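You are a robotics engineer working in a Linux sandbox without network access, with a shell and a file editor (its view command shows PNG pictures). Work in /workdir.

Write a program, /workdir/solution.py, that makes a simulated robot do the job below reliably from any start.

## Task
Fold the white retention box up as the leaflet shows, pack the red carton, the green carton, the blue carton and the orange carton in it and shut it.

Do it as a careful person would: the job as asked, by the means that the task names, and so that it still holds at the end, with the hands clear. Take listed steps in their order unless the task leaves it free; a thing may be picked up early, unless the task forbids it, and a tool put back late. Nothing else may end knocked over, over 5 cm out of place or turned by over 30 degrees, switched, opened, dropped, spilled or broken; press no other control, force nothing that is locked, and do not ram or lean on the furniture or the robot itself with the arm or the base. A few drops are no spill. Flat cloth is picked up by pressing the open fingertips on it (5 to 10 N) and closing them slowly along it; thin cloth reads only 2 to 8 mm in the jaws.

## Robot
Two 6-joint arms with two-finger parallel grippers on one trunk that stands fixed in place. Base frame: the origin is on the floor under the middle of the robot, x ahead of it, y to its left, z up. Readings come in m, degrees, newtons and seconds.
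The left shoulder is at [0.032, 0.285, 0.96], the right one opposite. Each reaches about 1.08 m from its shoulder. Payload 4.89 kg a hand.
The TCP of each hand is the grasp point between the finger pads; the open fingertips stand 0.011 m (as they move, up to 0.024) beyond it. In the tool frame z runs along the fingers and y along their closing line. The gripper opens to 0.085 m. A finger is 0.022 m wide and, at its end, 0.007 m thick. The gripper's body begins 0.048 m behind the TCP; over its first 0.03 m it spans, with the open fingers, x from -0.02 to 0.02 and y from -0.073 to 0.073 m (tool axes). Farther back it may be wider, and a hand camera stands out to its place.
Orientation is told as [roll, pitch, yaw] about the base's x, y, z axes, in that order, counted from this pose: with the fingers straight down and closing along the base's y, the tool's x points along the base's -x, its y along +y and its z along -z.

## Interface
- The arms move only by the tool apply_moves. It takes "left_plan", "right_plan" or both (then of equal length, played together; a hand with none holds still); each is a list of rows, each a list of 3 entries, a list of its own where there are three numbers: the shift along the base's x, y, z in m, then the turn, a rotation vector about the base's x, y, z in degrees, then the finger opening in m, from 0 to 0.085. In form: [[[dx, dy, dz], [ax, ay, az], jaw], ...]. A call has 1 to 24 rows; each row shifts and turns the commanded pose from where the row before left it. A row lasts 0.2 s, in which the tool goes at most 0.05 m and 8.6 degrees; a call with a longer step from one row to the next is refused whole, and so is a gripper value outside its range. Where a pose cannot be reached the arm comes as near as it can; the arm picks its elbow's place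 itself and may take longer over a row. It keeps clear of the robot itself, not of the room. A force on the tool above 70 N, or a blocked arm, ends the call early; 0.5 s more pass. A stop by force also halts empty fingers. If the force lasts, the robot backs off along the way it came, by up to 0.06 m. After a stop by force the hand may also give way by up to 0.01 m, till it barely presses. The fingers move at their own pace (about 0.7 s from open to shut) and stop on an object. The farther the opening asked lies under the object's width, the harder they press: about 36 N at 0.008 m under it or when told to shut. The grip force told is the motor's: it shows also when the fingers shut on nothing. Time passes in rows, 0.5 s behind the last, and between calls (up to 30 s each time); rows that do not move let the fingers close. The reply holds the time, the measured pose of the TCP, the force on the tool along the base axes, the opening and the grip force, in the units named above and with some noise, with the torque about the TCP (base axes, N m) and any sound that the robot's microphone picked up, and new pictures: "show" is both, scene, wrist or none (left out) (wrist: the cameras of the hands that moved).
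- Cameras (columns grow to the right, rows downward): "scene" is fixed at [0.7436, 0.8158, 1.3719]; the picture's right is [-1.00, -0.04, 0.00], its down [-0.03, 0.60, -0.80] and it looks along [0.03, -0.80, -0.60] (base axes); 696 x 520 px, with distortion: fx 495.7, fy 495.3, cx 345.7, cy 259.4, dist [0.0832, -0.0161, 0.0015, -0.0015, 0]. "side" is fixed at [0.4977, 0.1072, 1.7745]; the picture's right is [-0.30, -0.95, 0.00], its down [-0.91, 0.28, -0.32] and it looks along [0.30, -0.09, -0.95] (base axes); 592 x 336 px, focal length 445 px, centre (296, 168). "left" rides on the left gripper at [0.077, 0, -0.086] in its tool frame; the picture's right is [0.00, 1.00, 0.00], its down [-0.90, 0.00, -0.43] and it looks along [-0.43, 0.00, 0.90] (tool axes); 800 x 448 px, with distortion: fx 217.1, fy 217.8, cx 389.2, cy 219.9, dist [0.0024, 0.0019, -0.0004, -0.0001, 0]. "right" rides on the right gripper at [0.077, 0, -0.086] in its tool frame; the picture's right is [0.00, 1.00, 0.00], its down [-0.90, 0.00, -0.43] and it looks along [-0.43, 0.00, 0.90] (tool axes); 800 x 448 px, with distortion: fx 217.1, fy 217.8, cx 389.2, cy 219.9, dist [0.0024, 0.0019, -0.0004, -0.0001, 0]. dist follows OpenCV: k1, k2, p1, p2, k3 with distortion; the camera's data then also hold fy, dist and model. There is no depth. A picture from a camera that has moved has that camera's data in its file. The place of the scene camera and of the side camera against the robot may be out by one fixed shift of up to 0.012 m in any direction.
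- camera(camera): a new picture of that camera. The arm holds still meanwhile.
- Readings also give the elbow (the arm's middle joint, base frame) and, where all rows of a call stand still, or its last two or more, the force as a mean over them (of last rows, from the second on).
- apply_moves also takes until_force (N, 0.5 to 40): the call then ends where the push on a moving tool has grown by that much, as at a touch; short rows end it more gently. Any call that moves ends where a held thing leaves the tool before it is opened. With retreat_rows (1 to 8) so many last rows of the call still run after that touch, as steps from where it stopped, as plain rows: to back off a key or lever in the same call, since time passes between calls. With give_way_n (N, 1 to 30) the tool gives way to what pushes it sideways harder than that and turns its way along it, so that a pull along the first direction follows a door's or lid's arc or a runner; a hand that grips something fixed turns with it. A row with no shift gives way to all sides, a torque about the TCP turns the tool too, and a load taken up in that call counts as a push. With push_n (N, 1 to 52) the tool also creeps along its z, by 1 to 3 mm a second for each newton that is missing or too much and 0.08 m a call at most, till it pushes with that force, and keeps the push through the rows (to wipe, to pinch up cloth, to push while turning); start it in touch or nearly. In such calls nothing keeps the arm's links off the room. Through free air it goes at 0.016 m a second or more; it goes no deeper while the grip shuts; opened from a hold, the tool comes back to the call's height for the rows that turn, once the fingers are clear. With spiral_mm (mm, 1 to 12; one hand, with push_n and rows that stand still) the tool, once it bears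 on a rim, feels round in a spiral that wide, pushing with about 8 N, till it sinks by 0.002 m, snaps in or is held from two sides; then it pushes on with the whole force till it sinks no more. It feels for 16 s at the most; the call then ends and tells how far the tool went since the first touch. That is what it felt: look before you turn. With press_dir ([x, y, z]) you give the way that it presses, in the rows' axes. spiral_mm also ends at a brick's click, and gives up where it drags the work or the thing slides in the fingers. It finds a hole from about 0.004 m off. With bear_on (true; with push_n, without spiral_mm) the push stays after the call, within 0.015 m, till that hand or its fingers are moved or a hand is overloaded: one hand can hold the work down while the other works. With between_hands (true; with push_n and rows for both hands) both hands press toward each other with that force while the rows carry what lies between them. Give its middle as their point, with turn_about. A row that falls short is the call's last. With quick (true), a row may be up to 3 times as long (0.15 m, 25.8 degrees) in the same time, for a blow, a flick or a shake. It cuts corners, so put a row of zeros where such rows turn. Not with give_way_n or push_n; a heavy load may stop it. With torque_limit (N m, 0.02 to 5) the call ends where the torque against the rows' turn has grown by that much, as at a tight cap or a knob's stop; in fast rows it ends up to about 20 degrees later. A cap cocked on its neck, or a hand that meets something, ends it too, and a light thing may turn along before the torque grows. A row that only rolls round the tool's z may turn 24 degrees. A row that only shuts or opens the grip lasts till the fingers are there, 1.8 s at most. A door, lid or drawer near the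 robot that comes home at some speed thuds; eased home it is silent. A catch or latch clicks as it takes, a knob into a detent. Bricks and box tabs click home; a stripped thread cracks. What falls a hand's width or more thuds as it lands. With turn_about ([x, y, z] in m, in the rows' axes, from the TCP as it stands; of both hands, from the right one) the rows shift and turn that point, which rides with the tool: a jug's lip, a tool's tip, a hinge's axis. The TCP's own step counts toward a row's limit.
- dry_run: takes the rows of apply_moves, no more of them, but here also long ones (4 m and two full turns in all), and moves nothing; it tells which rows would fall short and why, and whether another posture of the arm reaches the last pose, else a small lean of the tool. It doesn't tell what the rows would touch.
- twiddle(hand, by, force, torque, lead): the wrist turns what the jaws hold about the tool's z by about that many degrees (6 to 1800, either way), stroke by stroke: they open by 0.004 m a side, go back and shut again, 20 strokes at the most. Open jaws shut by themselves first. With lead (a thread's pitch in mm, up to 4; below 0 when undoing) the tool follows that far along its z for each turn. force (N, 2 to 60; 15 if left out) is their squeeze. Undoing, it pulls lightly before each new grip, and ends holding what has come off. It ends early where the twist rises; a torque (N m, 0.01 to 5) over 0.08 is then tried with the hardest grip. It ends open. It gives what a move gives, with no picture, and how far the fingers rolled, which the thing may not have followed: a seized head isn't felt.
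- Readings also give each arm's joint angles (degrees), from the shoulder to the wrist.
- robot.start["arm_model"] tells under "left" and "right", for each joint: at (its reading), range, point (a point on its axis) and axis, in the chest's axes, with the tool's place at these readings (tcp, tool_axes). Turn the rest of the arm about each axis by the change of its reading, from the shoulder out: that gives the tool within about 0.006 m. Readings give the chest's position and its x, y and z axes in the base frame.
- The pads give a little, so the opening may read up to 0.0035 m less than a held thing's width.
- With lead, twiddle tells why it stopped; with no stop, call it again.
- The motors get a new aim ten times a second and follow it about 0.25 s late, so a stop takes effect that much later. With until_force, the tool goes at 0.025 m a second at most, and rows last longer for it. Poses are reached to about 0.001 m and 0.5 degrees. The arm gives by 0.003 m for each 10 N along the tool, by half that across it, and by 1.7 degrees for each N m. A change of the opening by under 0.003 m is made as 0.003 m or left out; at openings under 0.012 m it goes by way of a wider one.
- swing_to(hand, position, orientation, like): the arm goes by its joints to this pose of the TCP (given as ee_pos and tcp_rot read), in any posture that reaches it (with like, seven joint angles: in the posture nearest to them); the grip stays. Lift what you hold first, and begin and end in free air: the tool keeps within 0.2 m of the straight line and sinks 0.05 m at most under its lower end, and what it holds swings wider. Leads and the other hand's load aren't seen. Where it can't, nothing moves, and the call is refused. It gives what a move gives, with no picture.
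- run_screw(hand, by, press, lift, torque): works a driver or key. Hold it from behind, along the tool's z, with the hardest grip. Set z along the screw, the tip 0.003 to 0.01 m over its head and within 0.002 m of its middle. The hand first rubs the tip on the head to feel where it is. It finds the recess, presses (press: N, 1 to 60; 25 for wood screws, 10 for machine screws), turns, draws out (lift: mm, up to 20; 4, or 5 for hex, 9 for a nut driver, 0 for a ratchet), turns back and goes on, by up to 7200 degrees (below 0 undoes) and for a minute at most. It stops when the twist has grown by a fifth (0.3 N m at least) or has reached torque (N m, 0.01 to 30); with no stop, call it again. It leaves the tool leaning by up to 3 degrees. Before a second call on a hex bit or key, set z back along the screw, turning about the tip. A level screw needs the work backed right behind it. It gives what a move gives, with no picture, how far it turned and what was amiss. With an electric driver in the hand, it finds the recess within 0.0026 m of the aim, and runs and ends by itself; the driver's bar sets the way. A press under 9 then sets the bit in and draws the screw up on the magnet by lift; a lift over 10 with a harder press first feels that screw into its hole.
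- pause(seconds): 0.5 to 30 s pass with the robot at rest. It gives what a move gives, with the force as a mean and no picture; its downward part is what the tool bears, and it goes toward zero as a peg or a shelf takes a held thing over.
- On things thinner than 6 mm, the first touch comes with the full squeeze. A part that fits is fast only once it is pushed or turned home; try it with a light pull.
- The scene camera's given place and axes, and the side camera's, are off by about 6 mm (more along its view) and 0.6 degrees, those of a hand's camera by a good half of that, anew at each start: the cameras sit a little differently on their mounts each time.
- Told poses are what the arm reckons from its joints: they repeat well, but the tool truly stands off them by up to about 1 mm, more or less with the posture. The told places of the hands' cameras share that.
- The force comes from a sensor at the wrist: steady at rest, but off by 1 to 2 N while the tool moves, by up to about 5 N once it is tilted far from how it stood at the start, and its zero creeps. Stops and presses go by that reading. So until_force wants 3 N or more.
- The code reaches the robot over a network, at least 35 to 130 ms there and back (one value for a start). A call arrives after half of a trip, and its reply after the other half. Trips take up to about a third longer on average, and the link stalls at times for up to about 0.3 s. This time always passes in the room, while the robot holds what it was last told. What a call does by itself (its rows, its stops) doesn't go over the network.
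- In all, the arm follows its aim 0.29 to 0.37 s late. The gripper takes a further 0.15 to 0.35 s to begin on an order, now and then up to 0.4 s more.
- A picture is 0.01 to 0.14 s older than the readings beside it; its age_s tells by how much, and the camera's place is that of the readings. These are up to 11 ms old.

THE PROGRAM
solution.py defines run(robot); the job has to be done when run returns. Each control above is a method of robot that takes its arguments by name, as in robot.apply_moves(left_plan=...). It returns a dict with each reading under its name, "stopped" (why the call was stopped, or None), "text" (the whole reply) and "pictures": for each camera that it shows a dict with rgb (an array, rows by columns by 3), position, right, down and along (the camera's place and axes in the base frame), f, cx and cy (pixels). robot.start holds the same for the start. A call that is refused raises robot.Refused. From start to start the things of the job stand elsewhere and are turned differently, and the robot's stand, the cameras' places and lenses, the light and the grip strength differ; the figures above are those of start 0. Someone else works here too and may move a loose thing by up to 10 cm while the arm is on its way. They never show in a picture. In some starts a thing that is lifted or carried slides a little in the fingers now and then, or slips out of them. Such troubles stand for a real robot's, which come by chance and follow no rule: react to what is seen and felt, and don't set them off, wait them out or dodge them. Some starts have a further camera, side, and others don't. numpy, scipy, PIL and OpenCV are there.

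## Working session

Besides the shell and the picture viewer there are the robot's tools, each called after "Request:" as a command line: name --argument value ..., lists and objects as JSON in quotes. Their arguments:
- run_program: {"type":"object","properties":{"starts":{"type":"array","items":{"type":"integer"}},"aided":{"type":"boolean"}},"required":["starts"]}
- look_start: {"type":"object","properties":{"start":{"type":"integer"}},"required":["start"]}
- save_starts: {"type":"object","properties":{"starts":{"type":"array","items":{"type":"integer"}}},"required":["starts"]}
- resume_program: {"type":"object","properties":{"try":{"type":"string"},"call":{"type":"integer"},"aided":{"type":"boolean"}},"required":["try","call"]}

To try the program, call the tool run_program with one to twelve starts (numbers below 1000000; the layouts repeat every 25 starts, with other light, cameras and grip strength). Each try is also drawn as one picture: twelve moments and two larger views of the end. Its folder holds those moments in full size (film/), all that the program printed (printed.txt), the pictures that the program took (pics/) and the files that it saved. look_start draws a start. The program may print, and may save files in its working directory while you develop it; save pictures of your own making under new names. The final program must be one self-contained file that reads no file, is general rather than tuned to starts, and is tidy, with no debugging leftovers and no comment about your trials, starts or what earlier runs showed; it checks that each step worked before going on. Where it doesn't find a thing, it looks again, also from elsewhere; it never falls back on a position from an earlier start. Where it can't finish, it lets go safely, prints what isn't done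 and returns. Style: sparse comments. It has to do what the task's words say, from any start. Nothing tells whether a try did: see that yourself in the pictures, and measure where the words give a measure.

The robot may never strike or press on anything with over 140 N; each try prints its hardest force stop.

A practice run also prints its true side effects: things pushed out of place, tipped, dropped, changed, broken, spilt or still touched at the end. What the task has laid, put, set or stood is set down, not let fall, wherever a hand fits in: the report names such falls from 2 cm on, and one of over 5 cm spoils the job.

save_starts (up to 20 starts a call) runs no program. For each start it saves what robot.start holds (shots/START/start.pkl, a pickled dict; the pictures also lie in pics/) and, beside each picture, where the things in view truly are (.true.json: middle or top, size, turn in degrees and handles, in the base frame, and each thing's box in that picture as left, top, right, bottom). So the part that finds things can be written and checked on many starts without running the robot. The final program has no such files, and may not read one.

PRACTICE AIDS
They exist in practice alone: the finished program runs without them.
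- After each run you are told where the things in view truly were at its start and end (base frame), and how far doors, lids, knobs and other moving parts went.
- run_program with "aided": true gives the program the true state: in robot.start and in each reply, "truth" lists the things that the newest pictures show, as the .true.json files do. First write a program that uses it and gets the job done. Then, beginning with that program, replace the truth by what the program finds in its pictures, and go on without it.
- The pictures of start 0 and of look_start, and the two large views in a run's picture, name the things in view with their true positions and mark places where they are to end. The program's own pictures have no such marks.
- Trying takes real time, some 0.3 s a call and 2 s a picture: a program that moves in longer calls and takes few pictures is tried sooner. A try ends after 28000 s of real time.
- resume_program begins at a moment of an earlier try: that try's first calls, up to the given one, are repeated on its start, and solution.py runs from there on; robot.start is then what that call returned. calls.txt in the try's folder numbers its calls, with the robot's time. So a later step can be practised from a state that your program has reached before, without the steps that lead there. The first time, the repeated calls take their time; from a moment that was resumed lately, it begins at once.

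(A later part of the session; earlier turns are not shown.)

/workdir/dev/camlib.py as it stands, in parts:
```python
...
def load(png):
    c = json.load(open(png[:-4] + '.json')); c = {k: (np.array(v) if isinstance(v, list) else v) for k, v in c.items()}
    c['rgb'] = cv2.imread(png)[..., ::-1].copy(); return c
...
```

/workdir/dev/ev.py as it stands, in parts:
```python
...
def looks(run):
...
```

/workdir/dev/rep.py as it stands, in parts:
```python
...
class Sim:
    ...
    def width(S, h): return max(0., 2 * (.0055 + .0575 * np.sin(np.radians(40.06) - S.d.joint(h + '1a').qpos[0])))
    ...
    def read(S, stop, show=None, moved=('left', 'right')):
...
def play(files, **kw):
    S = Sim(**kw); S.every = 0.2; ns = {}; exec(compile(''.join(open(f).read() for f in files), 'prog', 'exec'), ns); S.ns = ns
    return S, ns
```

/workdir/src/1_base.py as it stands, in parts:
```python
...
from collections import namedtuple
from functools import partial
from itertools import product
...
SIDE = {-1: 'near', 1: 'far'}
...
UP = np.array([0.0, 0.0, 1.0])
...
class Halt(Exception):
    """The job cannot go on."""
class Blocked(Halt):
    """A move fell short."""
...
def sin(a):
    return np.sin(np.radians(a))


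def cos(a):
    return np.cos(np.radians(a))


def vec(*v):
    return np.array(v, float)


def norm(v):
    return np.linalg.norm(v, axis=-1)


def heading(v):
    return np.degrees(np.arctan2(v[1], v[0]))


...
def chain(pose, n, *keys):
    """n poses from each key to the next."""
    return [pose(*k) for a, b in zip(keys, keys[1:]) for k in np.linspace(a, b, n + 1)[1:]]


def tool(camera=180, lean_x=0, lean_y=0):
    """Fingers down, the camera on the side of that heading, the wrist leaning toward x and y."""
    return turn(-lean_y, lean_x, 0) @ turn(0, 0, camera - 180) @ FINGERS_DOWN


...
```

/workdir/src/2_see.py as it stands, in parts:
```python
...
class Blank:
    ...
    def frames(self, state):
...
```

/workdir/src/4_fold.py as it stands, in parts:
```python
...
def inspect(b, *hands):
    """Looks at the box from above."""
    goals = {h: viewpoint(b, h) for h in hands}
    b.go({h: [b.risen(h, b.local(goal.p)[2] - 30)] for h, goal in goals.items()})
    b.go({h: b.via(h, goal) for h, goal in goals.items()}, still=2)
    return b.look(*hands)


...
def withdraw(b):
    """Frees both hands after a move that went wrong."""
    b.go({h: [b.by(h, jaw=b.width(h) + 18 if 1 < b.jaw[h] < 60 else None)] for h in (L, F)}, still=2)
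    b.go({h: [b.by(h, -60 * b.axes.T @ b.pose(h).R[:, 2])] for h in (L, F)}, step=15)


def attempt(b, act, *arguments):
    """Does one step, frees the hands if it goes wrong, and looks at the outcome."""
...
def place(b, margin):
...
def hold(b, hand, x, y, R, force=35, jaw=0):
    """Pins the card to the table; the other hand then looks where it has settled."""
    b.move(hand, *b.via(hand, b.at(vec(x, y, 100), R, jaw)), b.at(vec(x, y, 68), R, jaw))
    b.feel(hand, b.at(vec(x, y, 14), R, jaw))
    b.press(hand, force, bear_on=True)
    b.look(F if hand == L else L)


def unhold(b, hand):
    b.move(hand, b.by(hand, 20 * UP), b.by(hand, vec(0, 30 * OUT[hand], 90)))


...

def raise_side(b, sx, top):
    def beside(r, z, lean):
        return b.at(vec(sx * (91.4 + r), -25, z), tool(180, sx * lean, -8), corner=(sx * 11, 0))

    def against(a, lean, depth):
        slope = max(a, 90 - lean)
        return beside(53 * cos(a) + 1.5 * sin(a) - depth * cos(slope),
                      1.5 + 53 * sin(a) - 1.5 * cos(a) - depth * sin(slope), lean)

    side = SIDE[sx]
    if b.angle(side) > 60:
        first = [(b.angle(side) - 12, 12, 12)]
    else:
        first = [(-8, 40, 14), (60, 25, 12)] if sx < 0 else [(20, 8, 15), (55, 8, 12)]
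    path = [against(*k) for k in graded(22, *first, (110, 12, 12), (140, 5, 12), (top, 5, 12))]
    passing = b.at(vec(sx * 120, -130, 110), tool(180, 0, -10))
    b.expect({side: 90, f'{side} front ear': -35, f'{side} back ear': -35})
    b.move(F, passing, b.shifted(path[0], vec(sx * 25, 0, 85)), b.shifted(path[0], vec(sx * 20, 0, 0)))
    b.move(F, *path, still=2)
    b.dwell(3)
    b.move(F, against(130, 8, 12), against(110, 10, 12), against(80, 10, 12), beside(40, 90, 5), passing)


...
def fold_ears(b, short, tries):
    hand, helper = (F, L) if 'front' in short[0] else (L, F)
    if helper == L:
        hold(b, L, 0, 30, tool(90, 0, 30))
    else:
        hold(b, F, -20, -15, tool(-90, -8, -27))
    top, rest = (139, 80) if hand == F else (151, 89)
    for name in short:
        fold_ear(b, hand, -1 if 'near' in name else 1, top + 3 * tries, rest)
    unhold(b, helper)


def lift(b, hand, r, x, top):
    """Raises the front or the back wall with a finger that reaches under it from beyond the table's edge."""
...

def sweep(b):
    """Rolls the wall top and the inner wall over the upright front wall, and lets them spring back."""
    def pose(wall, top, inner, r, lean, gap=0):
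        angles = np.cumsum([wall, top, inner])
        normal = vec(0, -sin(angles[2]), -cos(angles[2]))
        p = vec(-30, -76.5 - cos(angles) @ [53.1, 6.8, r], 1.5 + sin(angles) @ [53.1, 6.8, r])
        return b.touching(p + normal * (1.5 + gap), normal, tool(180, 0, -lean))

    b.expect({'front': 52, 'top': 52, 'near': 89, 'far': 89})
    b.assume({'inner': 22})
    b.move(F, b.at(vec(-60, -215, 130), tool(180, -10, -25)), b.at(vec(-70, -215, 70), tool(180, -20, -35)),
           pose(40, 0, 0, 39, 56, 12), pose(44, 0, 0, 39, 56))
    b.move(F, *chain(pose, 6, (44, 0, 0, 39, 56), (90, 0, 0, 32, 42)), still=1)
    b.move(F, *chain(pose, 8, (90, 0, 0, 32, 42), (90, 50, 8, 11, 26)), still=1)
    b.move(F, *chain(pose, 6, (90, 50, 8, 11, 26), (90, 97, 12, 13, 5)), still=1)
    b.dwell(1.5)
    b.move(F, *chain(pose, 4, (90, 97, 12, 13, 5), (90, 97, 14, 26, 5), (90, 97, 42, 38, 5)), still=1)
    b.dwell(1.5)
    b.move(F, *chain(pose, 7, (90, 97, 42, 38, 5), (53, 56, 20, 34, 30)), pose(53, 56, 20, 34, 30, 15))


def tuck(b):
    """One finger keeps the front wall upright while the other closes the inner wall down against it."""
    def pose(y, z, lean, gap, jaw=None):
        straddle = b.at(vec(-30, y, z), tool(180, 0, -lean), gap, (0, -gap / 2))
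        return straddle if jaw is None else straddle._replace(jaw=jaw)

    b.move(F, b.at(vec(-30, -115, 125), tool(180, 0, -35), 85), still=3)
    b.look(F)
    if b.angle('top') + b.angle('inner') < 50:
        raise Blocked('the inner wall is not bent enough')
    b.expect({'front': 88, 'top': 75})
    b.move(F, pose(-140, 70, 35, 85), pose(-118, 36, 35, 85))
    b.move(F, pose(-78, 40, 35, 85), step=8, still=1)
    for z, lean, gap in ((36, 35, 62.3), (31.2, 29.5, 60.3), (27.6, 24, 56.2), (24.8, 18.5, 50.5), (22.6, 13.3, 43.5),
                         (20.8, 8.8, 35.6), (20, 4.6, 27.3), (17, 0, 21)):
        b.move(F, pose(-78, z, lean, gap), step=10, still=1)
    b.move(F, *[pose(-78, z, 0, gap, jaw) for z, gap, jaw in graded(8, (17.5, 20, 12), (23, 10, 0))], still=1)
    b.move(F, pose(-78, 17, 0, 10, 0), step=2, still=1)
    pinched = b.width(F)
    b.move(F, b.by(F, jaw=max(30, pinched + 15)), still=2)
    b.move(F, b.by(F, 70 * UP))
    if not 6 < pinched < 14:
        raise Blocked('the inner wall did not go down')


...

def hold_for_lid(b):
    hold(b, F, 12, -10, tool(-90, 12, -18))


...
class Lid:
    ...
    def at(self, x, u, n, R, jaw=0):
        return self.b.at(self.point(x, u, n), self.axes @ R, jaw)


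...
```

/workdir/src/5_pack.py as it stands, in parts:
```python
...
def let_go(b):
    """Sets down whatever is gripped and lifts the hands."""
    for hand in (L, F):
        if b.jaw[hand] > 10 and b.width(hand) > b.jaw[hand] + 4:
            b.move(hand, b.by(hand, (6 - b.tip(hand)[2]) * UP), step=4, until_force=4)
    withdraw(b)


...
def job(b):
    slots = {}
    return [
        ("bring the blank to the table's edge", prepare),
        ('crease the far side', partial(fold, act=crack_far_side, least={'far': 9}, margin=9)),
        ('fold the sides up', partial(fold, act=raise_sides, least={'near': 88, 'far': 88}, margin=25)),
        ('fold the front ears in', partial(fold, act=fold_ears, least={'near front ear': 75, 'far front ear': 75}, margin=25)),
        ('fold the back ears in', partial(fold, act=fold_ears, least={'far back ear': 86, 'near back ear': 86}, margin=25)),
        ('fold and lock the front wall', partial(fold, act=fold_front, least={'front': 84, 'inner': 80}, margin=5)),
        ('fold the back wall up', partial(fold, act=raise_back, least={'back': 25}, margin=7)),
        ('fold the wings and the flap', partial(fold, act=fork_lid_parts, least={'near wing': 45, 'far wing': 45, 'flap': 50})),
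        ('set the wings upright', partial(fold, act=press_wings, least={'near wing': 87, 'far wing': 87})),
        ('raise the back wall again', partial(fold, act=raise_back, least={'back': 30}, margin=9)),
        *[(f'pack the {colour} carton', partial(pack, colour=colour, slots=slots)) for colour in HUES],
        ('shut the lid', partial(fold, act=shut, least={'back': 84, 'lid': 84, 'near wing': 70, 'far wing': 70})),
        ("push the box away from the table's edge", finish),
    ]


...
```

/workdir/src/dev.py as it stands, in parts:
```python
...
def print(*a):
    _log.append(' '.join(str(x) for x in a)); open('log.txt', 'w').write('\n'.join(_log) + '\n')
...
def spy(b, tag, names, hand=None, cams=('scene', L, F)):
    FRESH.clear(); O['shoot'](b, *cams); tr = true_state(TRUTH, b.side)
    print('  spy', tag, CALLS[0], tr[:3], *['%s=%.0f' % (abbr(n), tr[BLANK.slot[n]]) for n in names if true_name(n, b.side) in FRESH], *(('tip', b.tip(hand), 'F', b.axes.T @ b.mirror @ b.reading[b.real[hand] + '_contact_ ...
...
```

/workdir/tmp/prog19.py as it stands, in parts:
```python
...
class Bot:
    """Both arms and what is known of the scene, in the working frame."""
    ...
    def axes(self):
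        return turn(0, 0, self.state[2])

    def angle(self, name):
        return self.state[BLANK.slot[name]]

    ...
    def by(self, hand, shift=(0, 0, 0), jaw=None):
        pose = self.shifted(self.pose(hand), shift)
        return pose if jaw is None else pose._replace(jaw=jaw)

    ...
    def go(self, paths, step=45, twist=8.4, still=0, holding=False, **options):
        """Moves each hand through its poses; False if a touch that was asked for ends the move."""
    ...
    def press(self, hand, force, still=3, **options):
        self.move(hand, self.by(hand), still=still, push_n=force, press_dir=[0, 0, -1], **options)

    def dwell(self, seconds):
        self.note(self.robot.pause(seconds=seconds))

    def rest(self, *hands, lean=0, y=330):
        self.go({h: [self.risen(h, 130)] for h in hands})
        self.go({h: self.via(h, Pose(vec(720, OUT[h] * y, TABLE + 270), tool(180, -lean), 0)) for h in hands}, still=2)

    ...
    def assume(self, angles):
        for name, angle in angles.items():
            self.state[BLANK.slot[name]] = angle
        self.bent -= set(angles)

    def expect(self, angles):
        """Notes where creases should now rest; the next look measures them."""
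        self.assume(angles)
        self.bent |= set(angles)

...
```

```bash
cd /workdir; python - <<'EOF'
import re
s = open('src/4_fold.py').read()
a, c = s.index('def tuck(b):'), s.index('def hold_for_lid')
new = '''def straddle(b, y, z, lean, gap):
    """The open fingers across the front wall, the outer fingertip at y and z."""
    return b.at(vec(-30, y, z), tool(180, 0, -lean), gap, (0, -gap / 2))


def tuck(b):
    """One finger keeps the front wall upright while the other strokes the inner wall down against it."""
    def pose(slope, r, z):
        across = vec(8 + r * cos(slope) + 1.5 * sin(slope), 55.5 - r * sin(slope) + 1.5 * cos(slope) - z)
        return straddle(b, -78, z, heading(across), norm(across))

    b.move(F, straddle(b, -140, 75, 48, 85), straddle(b, -118, 36, 48, 85), still=2)
    b.move(F, straddle(b, -86, 42, 48, 85), step=8)
    b.move(F, straddle(b, -86, 42, 48, 44), still=2)
    b.move(F, pose(-40, 28, 42), step=4)
    b.move(F, *chain(pose, 8, (-40, 28, 42), (0, 28, 42), (25, 31, 43.5)), still=1)
    b.move(F, *chain(pose, 7, (25, 31, 43.5), (45, 35, 31.8), (65, 39, 20.8), (86, 43, 12.7)), still=1)
    b.move(F, straddle(b, -78, 9, 0, 10)._replace(jaw=4), step=1, still=1)
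    b.move(F, b.by(F, jaw=b.width(F) + 18), still=2)
    b.move(F, b.by(F, 75 * UP))


def press_on_front(b, x, force, rows):
    b.move(F, b.at(vec(x, -73, 85), tool()), still=2)
    b.move(F, b.at(vec(x, -73, 63), tool()))
    b.press(F, force, still=rows)
    b.move(F, b.by(F, 35 * UP))


def seat(b):
    """Presses on the wall top until both tabs have clicked into their slots."""
    for x in (-10, 30, -40):
        press_on_front(b, x, 40, 4)
        if b.heard.count('click') >= 2:
            b.assume({'top': 94, 'inner': 86, 'near': 90, 'far': 90, 'near front ear': 90, 'far front ear': 90})
            return b.expect({'front': 90})
    b.expect({'front': 50, 'top': 50, 'inner': 60})


def fold_front(b, *_):
    hold(b, L, 28, 18, tool(90, 5, 25))
    if b.angle('front') < 38:
        b.expect({'front': 48})
        lift(b, F, 88, -86, 88)
        inspect(b, F)
        if b.angle('front') < 38:
            raise Blocked('the front wall did not rise')
    # Pressing an ear onto the floor stands its side upright, so that the ear fits under the wall top.
    for sx in SIDE:
        press_on_front(b, sx * 62, 10, 12)
    if b.angle('top') + b.angle('inner') < 55:
        sweep(b)
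    tuck(b)
    seat(b)
    unhold(b, L)


'''
s = s[:a] + new + s[c:]
s = s.replace('''    b.go({h: [b.by(h, -60 * b.axes.T @ b.pose(h).R[:, 2])] for h in (L, F)}, step=15)
''', '''    for hand in (L, F):
        with suppress(Blocked):
            b.move(hand, b.by(hand, -60 * b.axes.T @ b.pose(hand).R[:, 2]), step=15)
''')
open('src/4_fold.py', 'w').write(s)
s = open('src/1_base.py').read()
s = s.replace('from functools', 'from contextlib import suppress\nfrom functools')
open('src/1_base.py', 'w').write(s)
s = open('src/5_pack.py').read()
s = s.replace("least={'near': 88, 'far': 88}, margin=25", "least={'near': 88, 'far': 88}, margin=10")
open('src/5_pack.py', 'w').write(s)
EOF
cat > src/x3.py <<'EOF'
N = ['front', 'top', 'inner', 'near', 'far', 'near front ear', 'far front ear']
_move = Bot.move
def move(b, hand, *poses, **kw):
    who = sys._getframe(1).f_code.co_name; r = _move(b, hand, *poses, **kw)
    if who in ('tuck',) or who in ('sweep', 'press_on_front') and kw.get('still'): spy(b, who, N, F, cams=('scene', L))
    return r
Bot.move = move
def fold(b, act, least, margin=15):
    place(b, margin); attempt(b, act); raise Halt('end')
EOF
cat > dev/t5.py <<'EOF'
import rep, time, numpy as np, pickle, sys, os
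os.system('../src/build dev exp=x3 out=../tmp/prog5.py')
dy = float(sys.argv[1]); init = eval(sys.argv[2]) if len(sys.argv) > 2 else {}
S, ns = rep.play(['../tmp/prog5.py'], mu=0.5, mut=0.4, box=(0.623, -0.02, 0), edge=0.57, lock=False, init={'side': (157, 88), 'ear': (140, 86), 'front wall': (88, 48), **init})
b = ns['Bot'](S); ns['use_truth'](b); ts = ns['true_state']; out = []
look = ns['Bot'].look
def lk(b, *h): look(b, *h); b.state[1] += dy
ns['Bot'].look = lk
b.rest('left', 'right'); ns['overview'](b); ns['fold_front'](b)
print(os.popen("grep 'spy\|!!' log.txt | sed 's/  */ /g; s/\[ /[/g' | cut -c1-170").read(), S.touch, getattr(S, 'hgap', None)); pickle.dump(S.frames, open('../tmp/frames.pkl', 'wb'))
EOF
cd dev; time python t5.py 0 2>&1 | tail -30
```

```text
/workdir/dev/t5.py:10: SyntaxWarning: invalid escape sequence '\|'
  print(os.popen("grep 'spy\|!!' log.txt | sed 's/  */ /g; s/\[ /[/g' | cut -c1-170").read(), S.touch, getattr(S, 'hgap', None)); pickle.dump(S.frames, open('../tmp/frames.pkl', 'wb'))
 spy press_on_front 14 [623. -20. 0.] front=47 top=-0 inner=-0 near=88 far=88 NFE=86 FFE=86 tip [-62. -72.9 84.9] F [0. 0. 0.]
 spy press_on_front 20 [623. -20. 0.] front=47 top=-0 inner=-0 near=88 far=88 NFE=86 FFE=86 tip [62. -73. 85.] F [0. 0. 0.]
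 spy sweep 27 [623.3 -20. 0. ] front=86 top=3 inner=3 near=88 far=88 NFE=89 FFE=89 tip [-30. -83.5 93.5] F [0. -1.8 0.7]
 spy sweep 30 [623.3 -20. 0. ] front=90 top=37 inner=14 near=88 far=88 NFE=91 FFE=91 tip [-30. -63.1 69.5] F [-0.1 -3.3 15.2]
 spy sweep 33 [623.2 -20. 0. ] front=90 top=93 inner=8 near=90 far=90 NFE=92 FFE=92 tip [-30.1 -56.9 53.8] F [-0.7 -4.1 15.8]
 spy sweep 37 [623.2 -20. 0. ] front=90 top=97 inner=38 near=90 far=90 NFE=90 FFE=90 tip [-29.9 -37.9 29.1] F [0. 2.9 9. ]
 spy tuck 42 [623.2 -20. 0. ] front=52 top=56 inner=18 near=88 far=88 NFE=86 FFE=86 tip [-30. -89.5 67.6] F [0. 0. 0.]
 spy tuck 45 [623.2 -20. 0. ] front=78 top=56 inner=18 near=88 far=88 NFE=89 FFE=89 tip [-30. -58.2 73.5] F [-0.3 -2.6 -0.8]
 spy tuck 48 [623.2 -20. 0. ] front=78 top=56 inner=18 near=88 far=88 NFE=89 FFE=89 tip [-30. -71.2 58.4] F [0.4 -3. 0.7]
 spy tuck 51 [623.2 -20. 0. ] front=89 top=57 inner=18 near=88 far=88 NFE=90 FFE=90 tip [-30. -64.1 58.5] F [-0.3 -4.3 -0.4]
 spy tuck 54 [623.2 -19.9 -0. ] front=90 top=87 inner=25 near=89 far=89 NFE=90 FFE=90 tip [-30. -59.1 44. ] F [-1.5 -2.9 1.1]
 spy tuck 57 [623.1 -19.4 -0.2] front=90 top=96 inner=79 near=90 far=90 NFE=90 FFE=90 tip [-30. -70.9 12.8] F [-0.1 1.9 3.8]
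 spy tuck 60 [623.1 -19.3 -0.2] front=90 top=96 inner=84 near=90 far=90 NFE=90 FFE=90 tip [-30.1 -72.7 12.5] F [-1.3 2.5 23.2]
 spy tuck 63 [623.1 -19.3 -0.2] front=89 top=92 inner=77 near=90 far=90 NFE=90 FFE=90 tip [-30. -72.8 9.2] F [0.1 2.9 0.8]
 spy tuck 66 [623.1 -19.4 -0.2] front=52 top=57 inner=48 near=88 far=88 NFE=86 FFE=86 tip [-30. -73.4 84.1] F [0. 0. 0.]
 spy press_on_front 69 [623.1 -19.4 -0.2] front=52 top=57 inner=48 near=88 far=88 NFE=86 FFE=86 tip [-10. -73. 85.] F [0. 0. 0.]
 spy press_on_front 75 [622.9 -19.5 -0.2] front=52 top=57 inner=48 near=88 far=88 NFE=86 FFE=86 tip [30. -73. 85.] F [0. 0. 0.]
 spy press_on_front 81 [623.1 -19.5 -0.2] front=52 top=57 inner=48 near=88 far=88 NFE=86 FFE=86 tip [-40. -73. 85.] F [0. 0. 0.]
 {} (0.0385, 'left cpl-1', 'right cpl1', 44)
real	0m14.381s
user	0m14.332s
sys	0m0.135s
```

```bash
cd /workdir; src/build dev exp=x3 resume=041_start0:5; cat > spyshow <<'EOF'
#!/bin/bash
grep "spy\|!!\|heard\|^L\|Stopped\|Error\|stop:" /workdir/runs/$1*/log.txt | sed 's/ cpu [0-9]*//; s/  */ /g; s/\[ /[/g; s/ \]/]/g; s/ spy //; s/press_on_front/press/' | cut -c1-170
EOF
chmod +x spyshow
```

```text
/workdir/runs/041_start0 call 207
```

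Request:
resume_program --try "041_start0" --call 207 --aided true

```text
start 0: the program ran to its end; ended at 495 s after 61 calls; force stops 1, the hardest at 82 N; side effects: none; picture: runs/043_start0/film.png
truly, at the start (base frame, m): white retention box middle [0.758, -0.028, 0.741], turned -41.0 degrees; red carton middle [0.907, 0.421, 0.75], turned 113.0 degrees; white retention box inside top [0.759, -0.027, 0.743], turned -41.0 degrees; green carton middle [0.845, 0.325, 0.75], turned -139.0 degrees; blue carton middle [0.665, -0.337, 0.75], turned 31.0 degrees; orange carton middle [0.868, -0.366, 0.75], turned 47.0 degrees; white retention box inner wall middle [0.652, -0.151, 0.741], turned to -0.0 degrees (shut 90.0, open 0.0); white retention box wall top middle [0.671, -0.129, 0.741], turned to -0.0 degrees (shut 90.0, open 0.0); white retention box left front ear middle [0.602, -0.029, 0.741], turned to -0.0 degrees (shut 90.0, open 0.0); white retention box front wall middle [0.691, -0.106, 0.741], turned to -0.0 degrees (shut 90.0, open 0.0); white retention box left side middle [0.669, 0.049, 0.741], turned to -0.0 degrees (shut 90.0, open 0.0); white retention box right front ear middle [0.78, -0.183, 0.741], turned to -0.0 degrees (shut 90.0, open 0.0); white retention box left back ear middle [0.736, 0.126, 0.741], turned to 0.0 degrees (shut 90.0, open 0.0); white retention box left lid wing middle [0.811, 0.197, 0.741], turned to 0.0 degrees (shut 90.0, open 0.0); white retention box right side middle [0.848, -0.106, 0.741], turned to -0.0 degrees (shut 90.0, open 0.0)
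truly, at the end (base frame, m): white retention box middle [0.626, 0.0, 0.741], turned -2.0 degrees; red carton middle [0.907, 0.421, 0.75], turned 113.0 degrees; white retention box inside top [0.626, 0.002, 0.743], turned -2.0 degrees; green carton middle [0.753, 0.469, 0.75], turned -139.0 degrees; blue carton middle [0.665, -0.337, 0.75], turned 31.0 degrees; orange carton middle [0.868, -0.366, 0.75], turned 47.0 degrees; white retention box lid flap middle [0.638, 0.294, 0.742], turned to 0.0 degrees (shut 90.0, open 0.0); white retention box right lid wing middle [0.741, 0.2, 0.742], turned to 1.1 degrees (shut 90.0, open 0.0); white retention box lid middle [0.634, 0.201, 0.741], turned to 0.0 degrees (shut 90.0, open 0.0); white retention box inner wall middle [0.622, -0.102, 0.816], turned to 20.9 degrees (shut 90.0, open 0.0); white retention box wall top middle [0.621, -0.109, 0.787], turned to 32.1 degrees (shut 90.0, open 0.0); white retention box right front ear middle [0.688, -0.08, 0.771], turned to 82.6 degrees (shut 90.0, open 0.0); white retention box left lid wing middle [0.527, 0.209, 0.741], turned to -0.0 degrees (shut 90.0, open 0.0); white retention box right back ear middle [0.694, 0.072, 0.771], turned to 86.4 degrees (shut 90.0, open 0.0); white retention box front wall middle [0.622, -0.093, 0.763], turned to 52.6 degrees (shut 90.0, open 0.0); white retention box back wall middle [0.63, 0.103, 0.741], turned to 0.0 degrees (shut 90.0, open 0.0)
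truly, parts that move: white retention box inner wall turns from 90 (shut) to 0 (open) degrees: -0 at the start, -0 to 39.8 on the way, 20.9 at the end; white retention box wall top turns from 90 (shut) to 0 (open) degrees: -0 at the start, -0 to 61.8 on the way, 32.1 at the end; white retention box left front ear turns from 90 (shut) to 0 (open) degrees: -0 at the start, -70.5 to 140.4 on the way, 82.6 at the end; white retention box front wall turns from 90 (shut) to 0 (open) degrees: -0 at the start, -0 to 92.6 on the way, 52.6 at the end; white retention box left side turns from 90 (shut) to 0 (open) degrees: -0 at the start, -1.5 to 158.5 on the way, 83.6 at the end; white retention box right front ear turns from 90 (shut) to 0 (open) degrees: -0 at the start, -67.1 to 138.6 on the way, 82.6 at the end; white retention box left back ear turns from 90 (shut) to 0 (open) degrees: 0 at the start, -70.5 to 151.6 on the way, 87.6 at the end; white retention box left lid wing turns from 90 (shut) to 0 (open) degrees: 0 at the start, 0 to 0 on the way, -0 at the end
```

```bash
cd /workdir; ./spyshow 043
```

```text
L0 attempt t=419 [622.7 -20.6 0.2] sup 0.89 err [-0.3 0.4 0.2] far=90
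L1 hold t=428 [622.8 -20.3 0.1] sup 0.90 err [-0.2 0.7 0.1]
L2 fold_front t=445 [623.8 -19.9 0.1] sup 0.87 err [-0.2 1.1 0.1] front=49(48)
press 27 [624. -21. 0.] front=48 top=1 inner=1 near=83 far=84 NFE=81 FFE=81 tip [-61.7 -73.9 85.4] F [1. -0.2 0.7]
press 33 [625. -21. 0.] front=35 top=1 inner=1 near=84 far=84 NFE=77 FFE=80 tip [61.5 -72.4 85.3] F [-0.4 0.4 0.7]
sweep 40 [625. -21. 0.] front=87 top=4 inner=3 near=82 far=81 NFE=89 FFE=89 tip [-29.5 -83.4 93.4] F [0.5 -1.4 0.5]
sweep 43 [625. -21. 0.] front=93 top=30 inner=12 near=81 far=80 NFE=108 FFE=105 tip [-29. -63.3 70.7] F [1.5 -2.1 9.]
sweep 46 [625. -21. 0.] front=93 top=58 inner=16 near=81 far=82 NFE=108 FFE=107 tip [-29.3 -59. 60.8] F [-2.1 -13.3 24.1]
 stop: stopped in row 8 (right hand): the force on the tool passed its limit at 82 N (the reading
 !! Blocked stopped in row 8 (right hand): the force on the tool passed its limit at 82 N (t in sweep
L3 attempt t=485 [625.3 0.8 -2.1] sup 0.91 err [-0.7 0.8 -0.1] front=53(53) top=31(32) near=84 far=84
Stopped: end. Not done: fold and lock the front wall; fold the back wall up; fold the wings and the flap; set the wings upright; raise the back wall again; pack the red c
```

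```bash
cd /workdir; cat > dev/e4.py <<'EOF'
import pickle, sys, glob
N = {'left side': 'LS', 'right side': 'RS', 'left front ear': 'LFE', 'right front ear': 'RFE', 'left back ear': 'LBE', 'right back ear': 'RBE', 'front wall': 'front'}
for run in sys.argv[1:]:
    L = pickle.load(open(glob.glob('/workdir/runs/%s*' % run)[0] + '/looks.pkl', 'rb')); print(run, 'side', L[-1]['side']); last = None
    for i, r in enumerate(L):
        s = ' '.join('%s=%.1f' % (a, r['truth']['white retention box ' + n]['now']) for n, a in N.items() if 'white retention box ' + n in r['fresh'] and abs(r['truth']['white retention box ' + n]['now']) > 20)
        if s and s != last and i < 34: print('  L%d' % i, r['tag'], r['call'], s)
        last = s
EOF
python dev/e4.py 041_start0 041_start7 041_start14
```

```text
041_start0 side 1
  L21 attempt 134 RS=88.6 LFE=-29.1 RFE=-33.2 RBE=-33.1
  L22 hold 139 LS=87.6 RS=88.6 RFE=-33.2 LBE=-29.1 RBE=-33.1
  L23 attempt 149 RS=88.6 LFE=-37.6 RFE=-33.1 RBE=-33.1
  L24 hold 154 LS=93.4 RS=88.6 RFE=-33.1 LBE=-37.6 RBE=-33.1
  L25 attempt 178 RS=84.7 LFE=80.8 RFE=80.2 RBE=-33.1
  L26 hold 183 LS=86.3 RS=84.7 LFE=80.8 RFE=80.2 LBE=-37.5
  L27 attempt 207 LFE=80.7 RFE=80.1 LBE=87.8 RBE=86.6
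  L29 hold 223 LS=83.5 RS=89.6 LFE=80.7 RFE=80.1 LBE=87.8 RBE=86.6
  L30 fold_front 231 LS=82.9 RS=83.7 LFE=80.8 RFE=81.3 LBE=87.8 RBE=86.6 front=47.3
  L31 tuck 242 LS=86.9 RS=86.9 LFE=84.9 RFE=84.9 LBE=87.8 RBE=86.6 front=52.1
  L32 attempt 276 LFE=87.6 RFE=86.2 LBE=87.7 RBE=86.5 front=49.6
  L33 hold 281 LS=90.5 RS=88.9 LFE=87.6 RFE=86.2 LBE=87.7 RBE=86.5 front=49.6
041_start7 side -1
  L15 attempt 95 LS=87.5 LFE=-29.0 RFE=-29.8 LBE=-28.9
  L16 hold 100 LS=87.5 RS=87.7 LFE=-29.0 LBE=-28.9 RBE=-29.7
  L17 attempt 114 LS=92.9 LFE=-36.5 RFE=-37.1 LBE=-36.5
  L18 hold 119 LS=92.9 RS=93.1 LFE=-36.5 LBE=-36.5 RBE=-37.1
  L19 attempt 143 LS=88.3 LFE=83.1 RFE=80.5 LBE=-36.4
  L20 hold 148 LS=88.3 RS=86.3 LFE=83.1 RFE=80.5 RBE=-37.0
  L21 attempt 173 LFE=83.0 RFE=80.4 LBE=90.9 RBE=88.0
  L22 attempt 184 LFE=83.0 RFE=80.4 LBE=90.9 RBE=87.9
  L23 hold 189 LS=89.9 RS=88.1 LFE=83.0 RFE=80.4 LBE=90.9 RBE=87.9
  L24 fold_front 197 LS=87.3 RS=84.7 LFE=84.4 RFE=82.0 LBE=90.9 RBE=87.9 front=46.6
  L25 tuck 208 LS=90.5 RS=90.2 LFE=87.7 RFE=87.5 LBE=90.8 RBE=87.9 front=51.8
  L26 attempt 242 LFE=87.8 RFE=87.6 LBE=90.8 RBE=87.8 front=48.3
  L27 hold 247 LS=90.8 RS=90.6 LFE=87.8 RFE=87.6 LBE=90.8 RBE=87.8 front=48.3
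  L29 attempt 282 LFE=87.7 RFE=87.6 LBE=90.7 RBE=87.7 front=48.7
  L30 attempt 293 LFE=86.9 RFE=87.6 LBE=90.7 RBE=87.7 front=48.7
  L31 hold 298 LS=89.8 RS=90.5 LFE=86.9 RFE=87.6 LBE=90.7 RBE=87.7 front=48.7
  L33 attempt 333 LFE=87.5 RFE=87.5 LBE=90.7 RBE=87.7 front=48.4
041_start14 side -1
  L17 attempt 112 LS=86.9 LFE=-26.8 RFE=-28.1 LBE=-26.8
  L18 hold 117 LS=86.9 RS=87.2 LFE=-26.8 LBE=-26.8 RBE=-28.1
  L19 attempt 131 LS=92.6 LFE=-35.5 RFE=-36.5 LBE=-35.4
  L20 hold 136 LS=92.6 RS=93.0 LFE=-35.5 LBE=-35.4 RBE=-36.5
  L21 attempt 162 LS=88.1 LFE=79.0 RFE=79.0 LBE=-35.4
  L22 hold 167 LS=88.1 RS=87.1 LFE=79.0 RFE=79.0 RBE=-36.4
  L23 attempt 191 LFE=79.0 RFE=78.9 LBE=87.0 RBE=87.5
  L25 hold 207 LS=89.6 RS=86.4 LFE=79.0 RFE=78.9 LBE=87.0 RBE=87.5
  L26 fold_front 215 LS=84.1 RS=83.1 LFE=81.3 RFE=80.4 LBE=87.0 RBE=87.5 front=46.1
  L27 tuck 226 LS=87.3 RS=87.3 LFE=85.3 RFE=85.3 LBE=87.0 RBE=87.5 front=52.0
  L28 attempt 259 LFE=87.5 RFE=87.5 LBE=87.0 RBE=87.4 front=48.1
  L29 hold 264 LS=90.5 RS=90.5 LFE=87.5 RFE=87.5 LBE=87.0 RBE=87.4 front=48.1
  L31 attempt 299 LFE=87.5 RFE=87.5 LBE=86.9 RBE=87.4 front=48.9
  L32 hold 304 LS=90.4 RS=90.4 LFE=87.5 RFE=87.5 LBE=86.9 RBE=87.4 front=48.9
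  L33 attempt 315 LS=90.1 RS=90.3 LFE=87.2 RFE=87.4 front=48.9
```

```bash
cd /workdir; python - <<'EOF'
s = open('src/4_fold.py').read()
s = s.replace('''def raise_side(b, sx, top):
    def beside(r, z, lean):
        return b.at(vec(sx * (91.4 + r), -25, z), tool(180, sx * lean, -8), corner=(sx * 11, 0))

    def against(a, lean, depth):
        slope = max(a, 90 - lean)
        return beside(53 * cos(a) + 1.5 * sin(a) - depth * cos(slope),
''', '''def beside(b, sx, r, z, lean, y=-25):
    """The fingertips r outside a side's crease."""
    return b.at(vec(sx * (91.4 + r), y, z), tool(180, sx * lean, -8), corner=(sx * 11, 0))


def raise_side(b, sx, top):
    def against(a, lean, depth):
        slope = max(a, 90 - lean)
        return beside(b, sx, 53 * cos(a) + 1.5 * sin(a) - depth * cos(slope),
''').replace("beside(40, 90, 5)", "beside(b, sx, 40, 90, 5)")
s = s.replace('''def press_on_front(b, x, force, rows):
    b.move(F, b.at(vec(x, -73, 85), tool()), still=2)
    b.move(F, b.at(vec(x, -73, 63), tool()))
    b.press(F, force, still=rows)
    b.move(F, b.by(F, 35 * UP))


''', '').replace('''        press_on_front(b, x, 40, 4)
''', '''        b.move(F, b.at(vec(x, -73, 85), tool()), still=2)
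        b.move(F, b.at(vec(x, -73, 63), tool()))
        b.press(F, 40, still=4)
        b.move(F, b.by(F, 35 * UP))
''').replace('''    # Pressing an ear onto the floor stands its side upright, so that the ear fits under the wall top.
    for sx in SIDE:
        press_on_front(b, sx * 62, 10, 12)
''', '''    for sx in SIDE:
        square_side(b, sx)
''').replace('''def sweep(b):''', '''def square_side(b, sx):
    """Pushes a side upright, so that its ear fits under the wall top."""
    b.move(F, beside(b, sx, 22, 115, 6, -45), beside(b, sx, 22, 44, 6, -45), still=1)
    b.move(F, beside(b, sx, -0.5, 44, 6, -45), step=5, still=8)
    b.move(F, beside(b, sx, 15, 44, 6, -45), beside(b, sx, 15, 115, 6, -45))


def sweep(b):''').replace('(139, 80) if', '(144, 83) if')
open('src/4_fold.py', 'w').write(s)
EOF
sed -i "s/('sweep', 'press_on_front')/('sweep', 'square_side', 'seat')/" src/x3.py; sed -i 's/print(os.popen("grep/print(os.popen(r"grep/' dev/t5.py; cd dev;  python t5.py 0 "{'side':(157,84),'ear':(140,80)}" 2>&1 | cut -c1-150 | sed -n '1,6p;$p'; cd ..; src/build dev exp=x3 resume=041_start0:5
```

```text
Traceback (most recent call last):
  File "/workdir/dev/t5.py", line 9, in <module>
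    b.rest('left', 'right'); ns['overview'](b); ns['fold_front'](b)
                                                ~~~~~~~~~~~~~~~~^^^
  File "prog", line 986, in fold_front
  File "prog", line 935, in sweep
Blocked: stopped in row 9 (right hand): the force on the tool passed its limit
/workdir/runs/041_start0 call 207
```

Request:
resume_program --try "041_start0" --call 207 --aided true

```text
start 0: the program ran to its end; ended at 544 s after 111 calls; force stops 0; side effects: none; picture: runs/044_start0/film.png
truly, at the start (base frame, m): white retention box middle [0.758, -0.028, 0.741], turned -41.0 degrees; red carton middle [0.907, 0.421, 0.75], turned 113.0 degrees; white retention box inside top [0.759, -0.027, 0.743], turned -41.0 degrees; green carton middle [0.845, 0.325, 0.75], turned -139.0 degrees; blue carton middle [0.665, -0.337, 0.75], turned 31.0 degrees; orange carton middle [0.868, -0.366, 0.75], turned 47.0 degrees; white retention box inner wall middle [0.652, -0.151, 0.741], turned to -0.0 degrees (shut 90.0, open 0.0); white retention box wall top middle [0.671, -0.129, 0.741], turned to -0.0 degrees (shut 90.0, open 0.0); white retention box left front ear middle [0.602, -0.029, 0.741], turned to -0.0 degrees (shut 90.0, open 0.0); white retention box front wall middle [0.691, -0.106, 0.741], turned to -0.0 degrees (shut 90.0, open 0.0); white retention box left side middle [0.669, 0.049, 0.741], turned to -0.0 degrees (shut 90.0, open 0.0); white retention box right front ear middle [0.78, -0.183, 0.741], turned to -0.0 degrees (shut 90.0, open 0.0); white retention box left back ear middle [0.736, 0.126, 0.741], turned to 0.0 degrees (shut 90.0, open 0.0); white retention box left lid wing middle [0.811, 0.197, 0.741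], turned to 0.0 degrees (shut 90.0, open 0.0); white retention box right side middle [0.848, -0.106, 0.741], turned to -0.0 degrees (shut 90.0, open 0.0)
truly, at the end (base frame, m): white retention box middle [0.626, -0.021, 0.741], turned 0.0 degrees; red carton middle [0.907, 0.421, 0.75], turned 113.0 degrees; white retention box inside top [0.626, -0.02, 0.743], turned 0.0 degrees; green carton middle [0.753, 0.469, 0.75], turned -139.0 degrees; blue carton middle [0.665, -0.337, 0.75], turned 31.0 degrees; orange carton middle [0.868, -0.366, 0.75], turned 47.0 degrees; white retention box lid flap middle [0.624, 0.273, 0.742], turned to 0.0 degrees (shut 90.0, open 0.0); white retention box right lid wing middle [0.732, 0.184, 0.742], turned to 1.1 degrees (shut 90.0, open 0.0); white retention box wall top middle [0.627, -0.132, 0.786], turned to 34.8 degrees (shut 90.0, open 0.0); white retention box inner wall middle [0.627, -0.108, 0.799], turned to 71.7 degrees (shut 90.0, open 0.0); white retention box lid middle [0.625, 0.18, 0.742], turned to -0.1 degrees (shut 90.0, open 0.0); white retention box right front ear middle [0.69, -0.096, 0.769], turned to 86.3 degrees (shut 90.0, open 0.0); white retention box front wall middle [0.627, -0.115, 0.762], turned to 50.1 degrees (shut 90.0, open 0.0); white retention box left lid wing middle [0.518, 0.182, 0.742], turned to -0.0 degrees (shut 90.0, open 0.0); white retention box right back ear middle [0.688, 0.054, 0.769], turned to 86.4 degrees (shut 90.0, open 0.0); white retention box left front ear middle [0.565, -0.096, 0.767], turned to 88.5 degrees (shut 90.0, open 0.0)
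truly, parts that move: white retention box inner wall turns from 90 (shut) to 0 (open) degrees: -0 at the start, -0 to 121.5 on the way, 71.7 at the end; white retention box wall top turns from 90 (shut) to 0 (open) degrees: -0 at the start, -0 to 98.6 on the way, 34.8 at the end; white retention box left front ear turns from 90 (shut) to 0 (open) degrees: -0 at the start, -0 to 90 on the way, 88.5 at the end; white retention box front wall turns from 90 (shut) to 0 (open) degrees: -0 at the start, -0 to 90.5 on the way, 50.1 at the end; white retention box left side turns from 90 (shut) to 0 (open) degrees: -0 at the start, -0 to 91.9 on the way, 91.6 at the end; white retention box right front ear turns from 90 (shut) to 0 (open) degrees: -0 at the start, -0 to 90.1 on the way, 86.3 at the end; white retention box left back ear turns from 90 (shut) to 0 (open) degrees: 0 at the start, 0 to 87.8 on the way, 87.6 at the end; white retention box left lid wing turns from 90 (shut) to 0 (open) degrees: 0 at the start, 0 to 0 on the way, -0 at the end
```

```bash
cd /workdir; ./spyshow 044
```

```text
L0 attempt t=419 [622.6 -20.4 0.] sup 0.90 err [-0.4 0.6 0.] far=90
L1 hold t=428 [622.8 -20.4 -0.] sup 0.91 err [-0.2 0.6 -0.]
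L2 fold_front t=445 [624.1 -20.1 -0.1] sup 0.89 err [0.1 0.9 -0.1] front=49(47)
square_side 27 [624. -21. 0.] front=47 top=1 inner=1 near=83 far=84 NFE=81 FFE=81 tip [-124.1 -45.3 42.] F [0.7 -0.7 0.6]
square_side 30 [624. -21. 0.] front=46 top=1 inner=1 near=92 far=84 NFE=88 FFE=81 tip [-101.8 -44.7 43.1] F [-0.1 0.2 0.2]
square_side 34 [625. -21. 0.] front=46 top=1 inner=1 near=92 far=84 NFE=88 FFE=81 tip [123.9 -45.2 42.7] F [0.8 -0.1 0.6]
square_side 37 [625. -21. 0.] front=46 top=1 inner=1 near=92 far=92 NFE=88 FFE=88 tip [102.9 -44.9 42.9] F [3.6 -0.1 1.4]
sweep 42 [625. -21. 0.] front=86 top=4 inner=3 near=92 far=88 NFE=90 FFE=89 tip [-30.2 -83.9 92.7] F [0.2 -0.9 -0.5]
sweep 45 [625. -21. 0.] front=90 top=36 inner=12 near=92 far=88 NFE=90 FFE=90 tip [-28.9 -63. 70.4] F [1.5 -1.5 8.1]
sweep 48 [625. -21. 0.] front=90 top=72 inner=20 near=92 far=88 NFE=90 FFE=90 tip [-29.2 -57.3 56.9] F [0.5 -8.3 13.9]
sweep 52 [625. -21. 0.] front=90 top=99 inner=38 near=91 far=90 NFE=90 FFE=90 tip [-31.7 -37.4 26.8] F [0.8 2.1 6.5]
tuck 57 [625. -21. 0.] front=52 top=55 inner=18 near=91 far=89 NFE=88 FFE=86 tip [-29.7 -89.6 67.4] F [0.8 0.5 0.9]
tuck 60 [625. -21. 0.] front=78 top=55 inner=18 near=91 far=88 NFE=89 FFE=89 tip [-30.1 -57.9 74.2] F [1.1 -1.8 1.]
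tuck 63 [625. -21. 0.] front=59 top=55 inner=28 near=91 far=88 NFE=88 FFE=87 tip [-29.5 -76.8 59.] F [3. -6. 1.]
tuck 66 [625. -21. -1.] front=70 top=40 inner=28 near=91 far=88 NFE=89 FFE=88 tip [-29.8 -69.4 64.2] F [1.4 -10.4 1.9]
tuck 69 [625. -20. -1.] front=84 top=6 inner=102 near=91 far=88 NFE=89 FFE=89 tip [-29.8 -56.5 42.2] F [4.8 -2.3 -9.4]
tuck 72 [625. -21. -1.] front=80 top=10 inner=115 near=91 far=90 NFE=89 FFE=89 tip [-29.2 -62.1 31.1] F [-1.5 18.8 22.9]
 stop: stopped in row 23 (right hand): the held thing left the tool; the commanded pose is now th
tuck 76 [627. -21. 0.] front=90 top=60 inner=120 near=92 far=91 NFE=90 FFE=90 tip [-31.9 -74.8 2.5] F [-4.5 -11.5 -8.7]
tuck 79 [627. -21. 0.] front=89 top=60 inner=109 near=92 far=91 NFE=90 FFE=90 tip [-31.8 -74.4 3.3] F [0.5 0.7 1.4]
tuck 82 [627. -21. 0.] front=52 top=35 inner=72 near=92 far=89 NFE=88 FFE=87 tip [-29.1 -69.9 84.] F [-0. 0.4 -0.2]
seat 85 [627. -21. 0.] front=52 top=35 inner=72 near=92 far=89 NFE=88 FFE=86 tip [-10.2 -72.9 84.8] F [-0. 0.1 0.5]
seat 91 [627. -21. 0.] front=51 top=35 inner=72 near=92 far=89 NFE=88 FFE=86 tip [29.9 -73.1 85.3] F [-0.5 -0.3 -0.2]
seat 97 [627. -21. 0.] front=50 top=35 inner=72 near=92 far=89 NFE=88 FFE=86 tip [-40.3 -72.9 85.5] F [0.9 0.3 -0.4]
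L3 attempt t=534 [625.8 -20.6 0.6] sup 0.87 err [-0.2 0.4 0.6] front=49(50) top=52(35) inner=56(72) near=92 NFE=82(88) far=90 FFE=81(86)
Stopped: end. Not done: fold and lock the front wall; fold the back wall up; fold the wings and the flap; set the wings upright; raise the back wall again; pack the red c
```

```bash
cd /workdir; python - <<'EOF'
s = open('src/4_fold.py').read()
a, c = s.index('def sweep(b):'), s.index('def seat(b):')
new = '''def roll_over(b):
    """The inner finger rolls the wall top and the inner wall over; the outer one then keeps the front wall upright."""
    def pose(wall, top, inner, r, lean, gap=31.5, off=0):
        angles, R = np.cumsum([wall, top, inner]), tool(180, 0, -lean)
        normal = vec(0, -sin(angles[2]), -cos(angles[2]))
        p = vec(-30, -76.5 - cos(angles) @ [53.1, 6.8, r], 1.5 + sin(angles) @ [53.1, 6.8, r])
        return b.at(p + normal * (1.5 + off + 3.5 * abs(normal @ R[:, 1])), R, gap, (0, gap / 2 + 3.5))

    bent = b.angle('top') + b.angle('inner')
    if bent < 30:
        inner, keys = 12, [(44, 0, 0, 43, 56), (90, 0, 0, 35, 42), (90, 50, 8, 14.5, 26), (90, 97, 12, 12, 5)]
    else:
        inner = max(12, bent - 45)
        keys = [(b.angle('front'), bent - inner, inner, 14, 40), (90, bent - inner + 10, inner, 9, 20), (90, 100, inner, 4, 5)]
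    b.expect({'front': 50, 'top': 50, 'inner': 60})
    b.move(F, b.at(vec(-50, -215, 130), tool(180, 0, -30), 31.5), pose(*keys[0], off=25), still=1)
    for start, end in zip(keys, keys[1:]):
        b.move(F, pose(*start), *chain(pose, 7, start, end), still=1)
    b.dwell(1.5)
    b.move(F, *chain(pose, 5, keys[-1], (90, 97, inner + 4, 24, 3), (90, 97, max(inner, 42), 36, 0)), still=1)
    b.move(F, *chain(pose, 10, (90, 97, 42, 36, 0, 31.5), (90, 96, 64, 39, 0, 22.6), (90, 94, 83, 42, 0, 12)), still=1)
    b.move(F, b.by(F, -3 * UP, jaw=4), step=0.7, still=1)
    b.move(F, b.by(F, jaw=b.width(F) + 18), still=2)
    b.move(F, b.by(F, 75 * UP))


'''
s = s[:a] + new + s[c:]
s = s.replace('''    if b.angle('top') + b.angle('inner') < 55:
        sweep(b)
    tuck(b)
''', '''    roll_over(b)
''').replace('''            return b.expect({'front': 90})
    b.expect({'front': 50, 'top': 50, 'inner': 60})
''', '''            return b.expect({'front': 90})
''')
open('src/4_fold.py', 'w').write(s)
EOF
sed -i "s/who in ('tuck',) or who in ('sweep', 'square_side', 'seat')/who in ('roll_over', 'seat')/" src/x3.py;  cd dev;  python t5.py 0 "{'side':(157,89),'ear':(140,80)}" 2>&1 | cut -c1-150; python t5.py 0 "{'side':(157,89),'ear':(140,80),'wall top':(98,35),'inner wall':(120,72)}" 2>&1 | cut -c1-150; cd ..; src/build dev exp=x3 resume=041_start0:5
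```

```text
 spy roll_over 20 [623. -20. -0.] front=47 top=-0 inner=-0 near=88 far=88 NFE=86 FFE=86 tip [-30. -182.1 35.5] F [0. 0. 0.]
 spy roll_over 23 [623. -20. -0.] front=87 top=3 inner=3 near=88 far=88 NFE=90 FFE=90 tip [-30. -95.2 83.7] F [0.3 -1.8 0.9]
 spy roll_over 26 [623. -20. -0.] front=90 top=37 inner=16 near=88 far=89 NFE=90 FFE=90 tip [-30. -76.8 62.5] F [-0.2 -2.6 14. ]
 spy roll_over 29 [623. -20. -0.] front=88 top=95 inner=12 near=90 far=90 NFE=90 FFE=90 tip [-30.1 -76. 51. ] F [-0.7 1.7 13.9]
 spy roll_over 33 [623. -20. -0.] front=89 top=96 inner=43 near=90 far=90 NFE=90 FFE=90 tip [-29.9 -63.3 29.2] F [0.1 -2.9 12.5]
 spy roll_over 36 [623. -19.9 -0. ] front=90 top=96 inner=80 near=90 far=90 NFE=90 FFE=90 tip [-30. -71.7 11.1] F [0. 0. 4.7]
 spy roll_over 39 [622.9 -19.7 -0.1] front=90 top=96 inner=84 near=90 far=90 NFE=90 FFE=90 tip [-30.2 -72.9 10.9] F [-1.5 -6.2 20.4]
 spy roll_over 42 [623. -19.7 -0.1] front=89 top=91 inner=76 near=90 far=90 NFE=90 FFE=90 tip [-30. -71.2 8.1] F [0.2 2.7 0.8]
 spy seat 46 [622.9 -19.7 -0.1] front=52 top=56 inner=48 near=89 far=89 NFE=87 FFE=87 tip [-10. -73. 84.9] F [0. 0. 0.]
 spy seat 52 [622.8 -19.8 -0.1] front=52 top=56 inner=48 near=89 far=89 NFE=87 FFE=87 tip [30. -73. 84.9] F [0. 0. 0.]
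 spy seat 58 [623. -19.8 -0.1] front=52 top=56 inner=48 near=89 far=89 NFE=87 FFE=87 tip [-40. -73. 85.] F [0. 0. 0.]
 {} (0.0466, 'left cpl-1', 'right cpl1', 51)
Traceback (most recent call last):
  File "/workdir/dev/t5.py", line 9, in <module>
    b.rest('left', 'right'); ns['overview'](b); ns['fold_front'](b)
                                                ~~~~~~~~~~~~~~~~^^^
  File "prog", line 967, in fold_front
  File "prog", line 938, in roll_over
  File "prog", line 1435, in move
  File "prog", line 589, in move
  File "prog", line 1372, in _go
  File "prog", line 584, in go
Blocked: stopped in row 2 (right hand): the force on the tool passed its limit
/workdir/runs/041_start0 call 207
```

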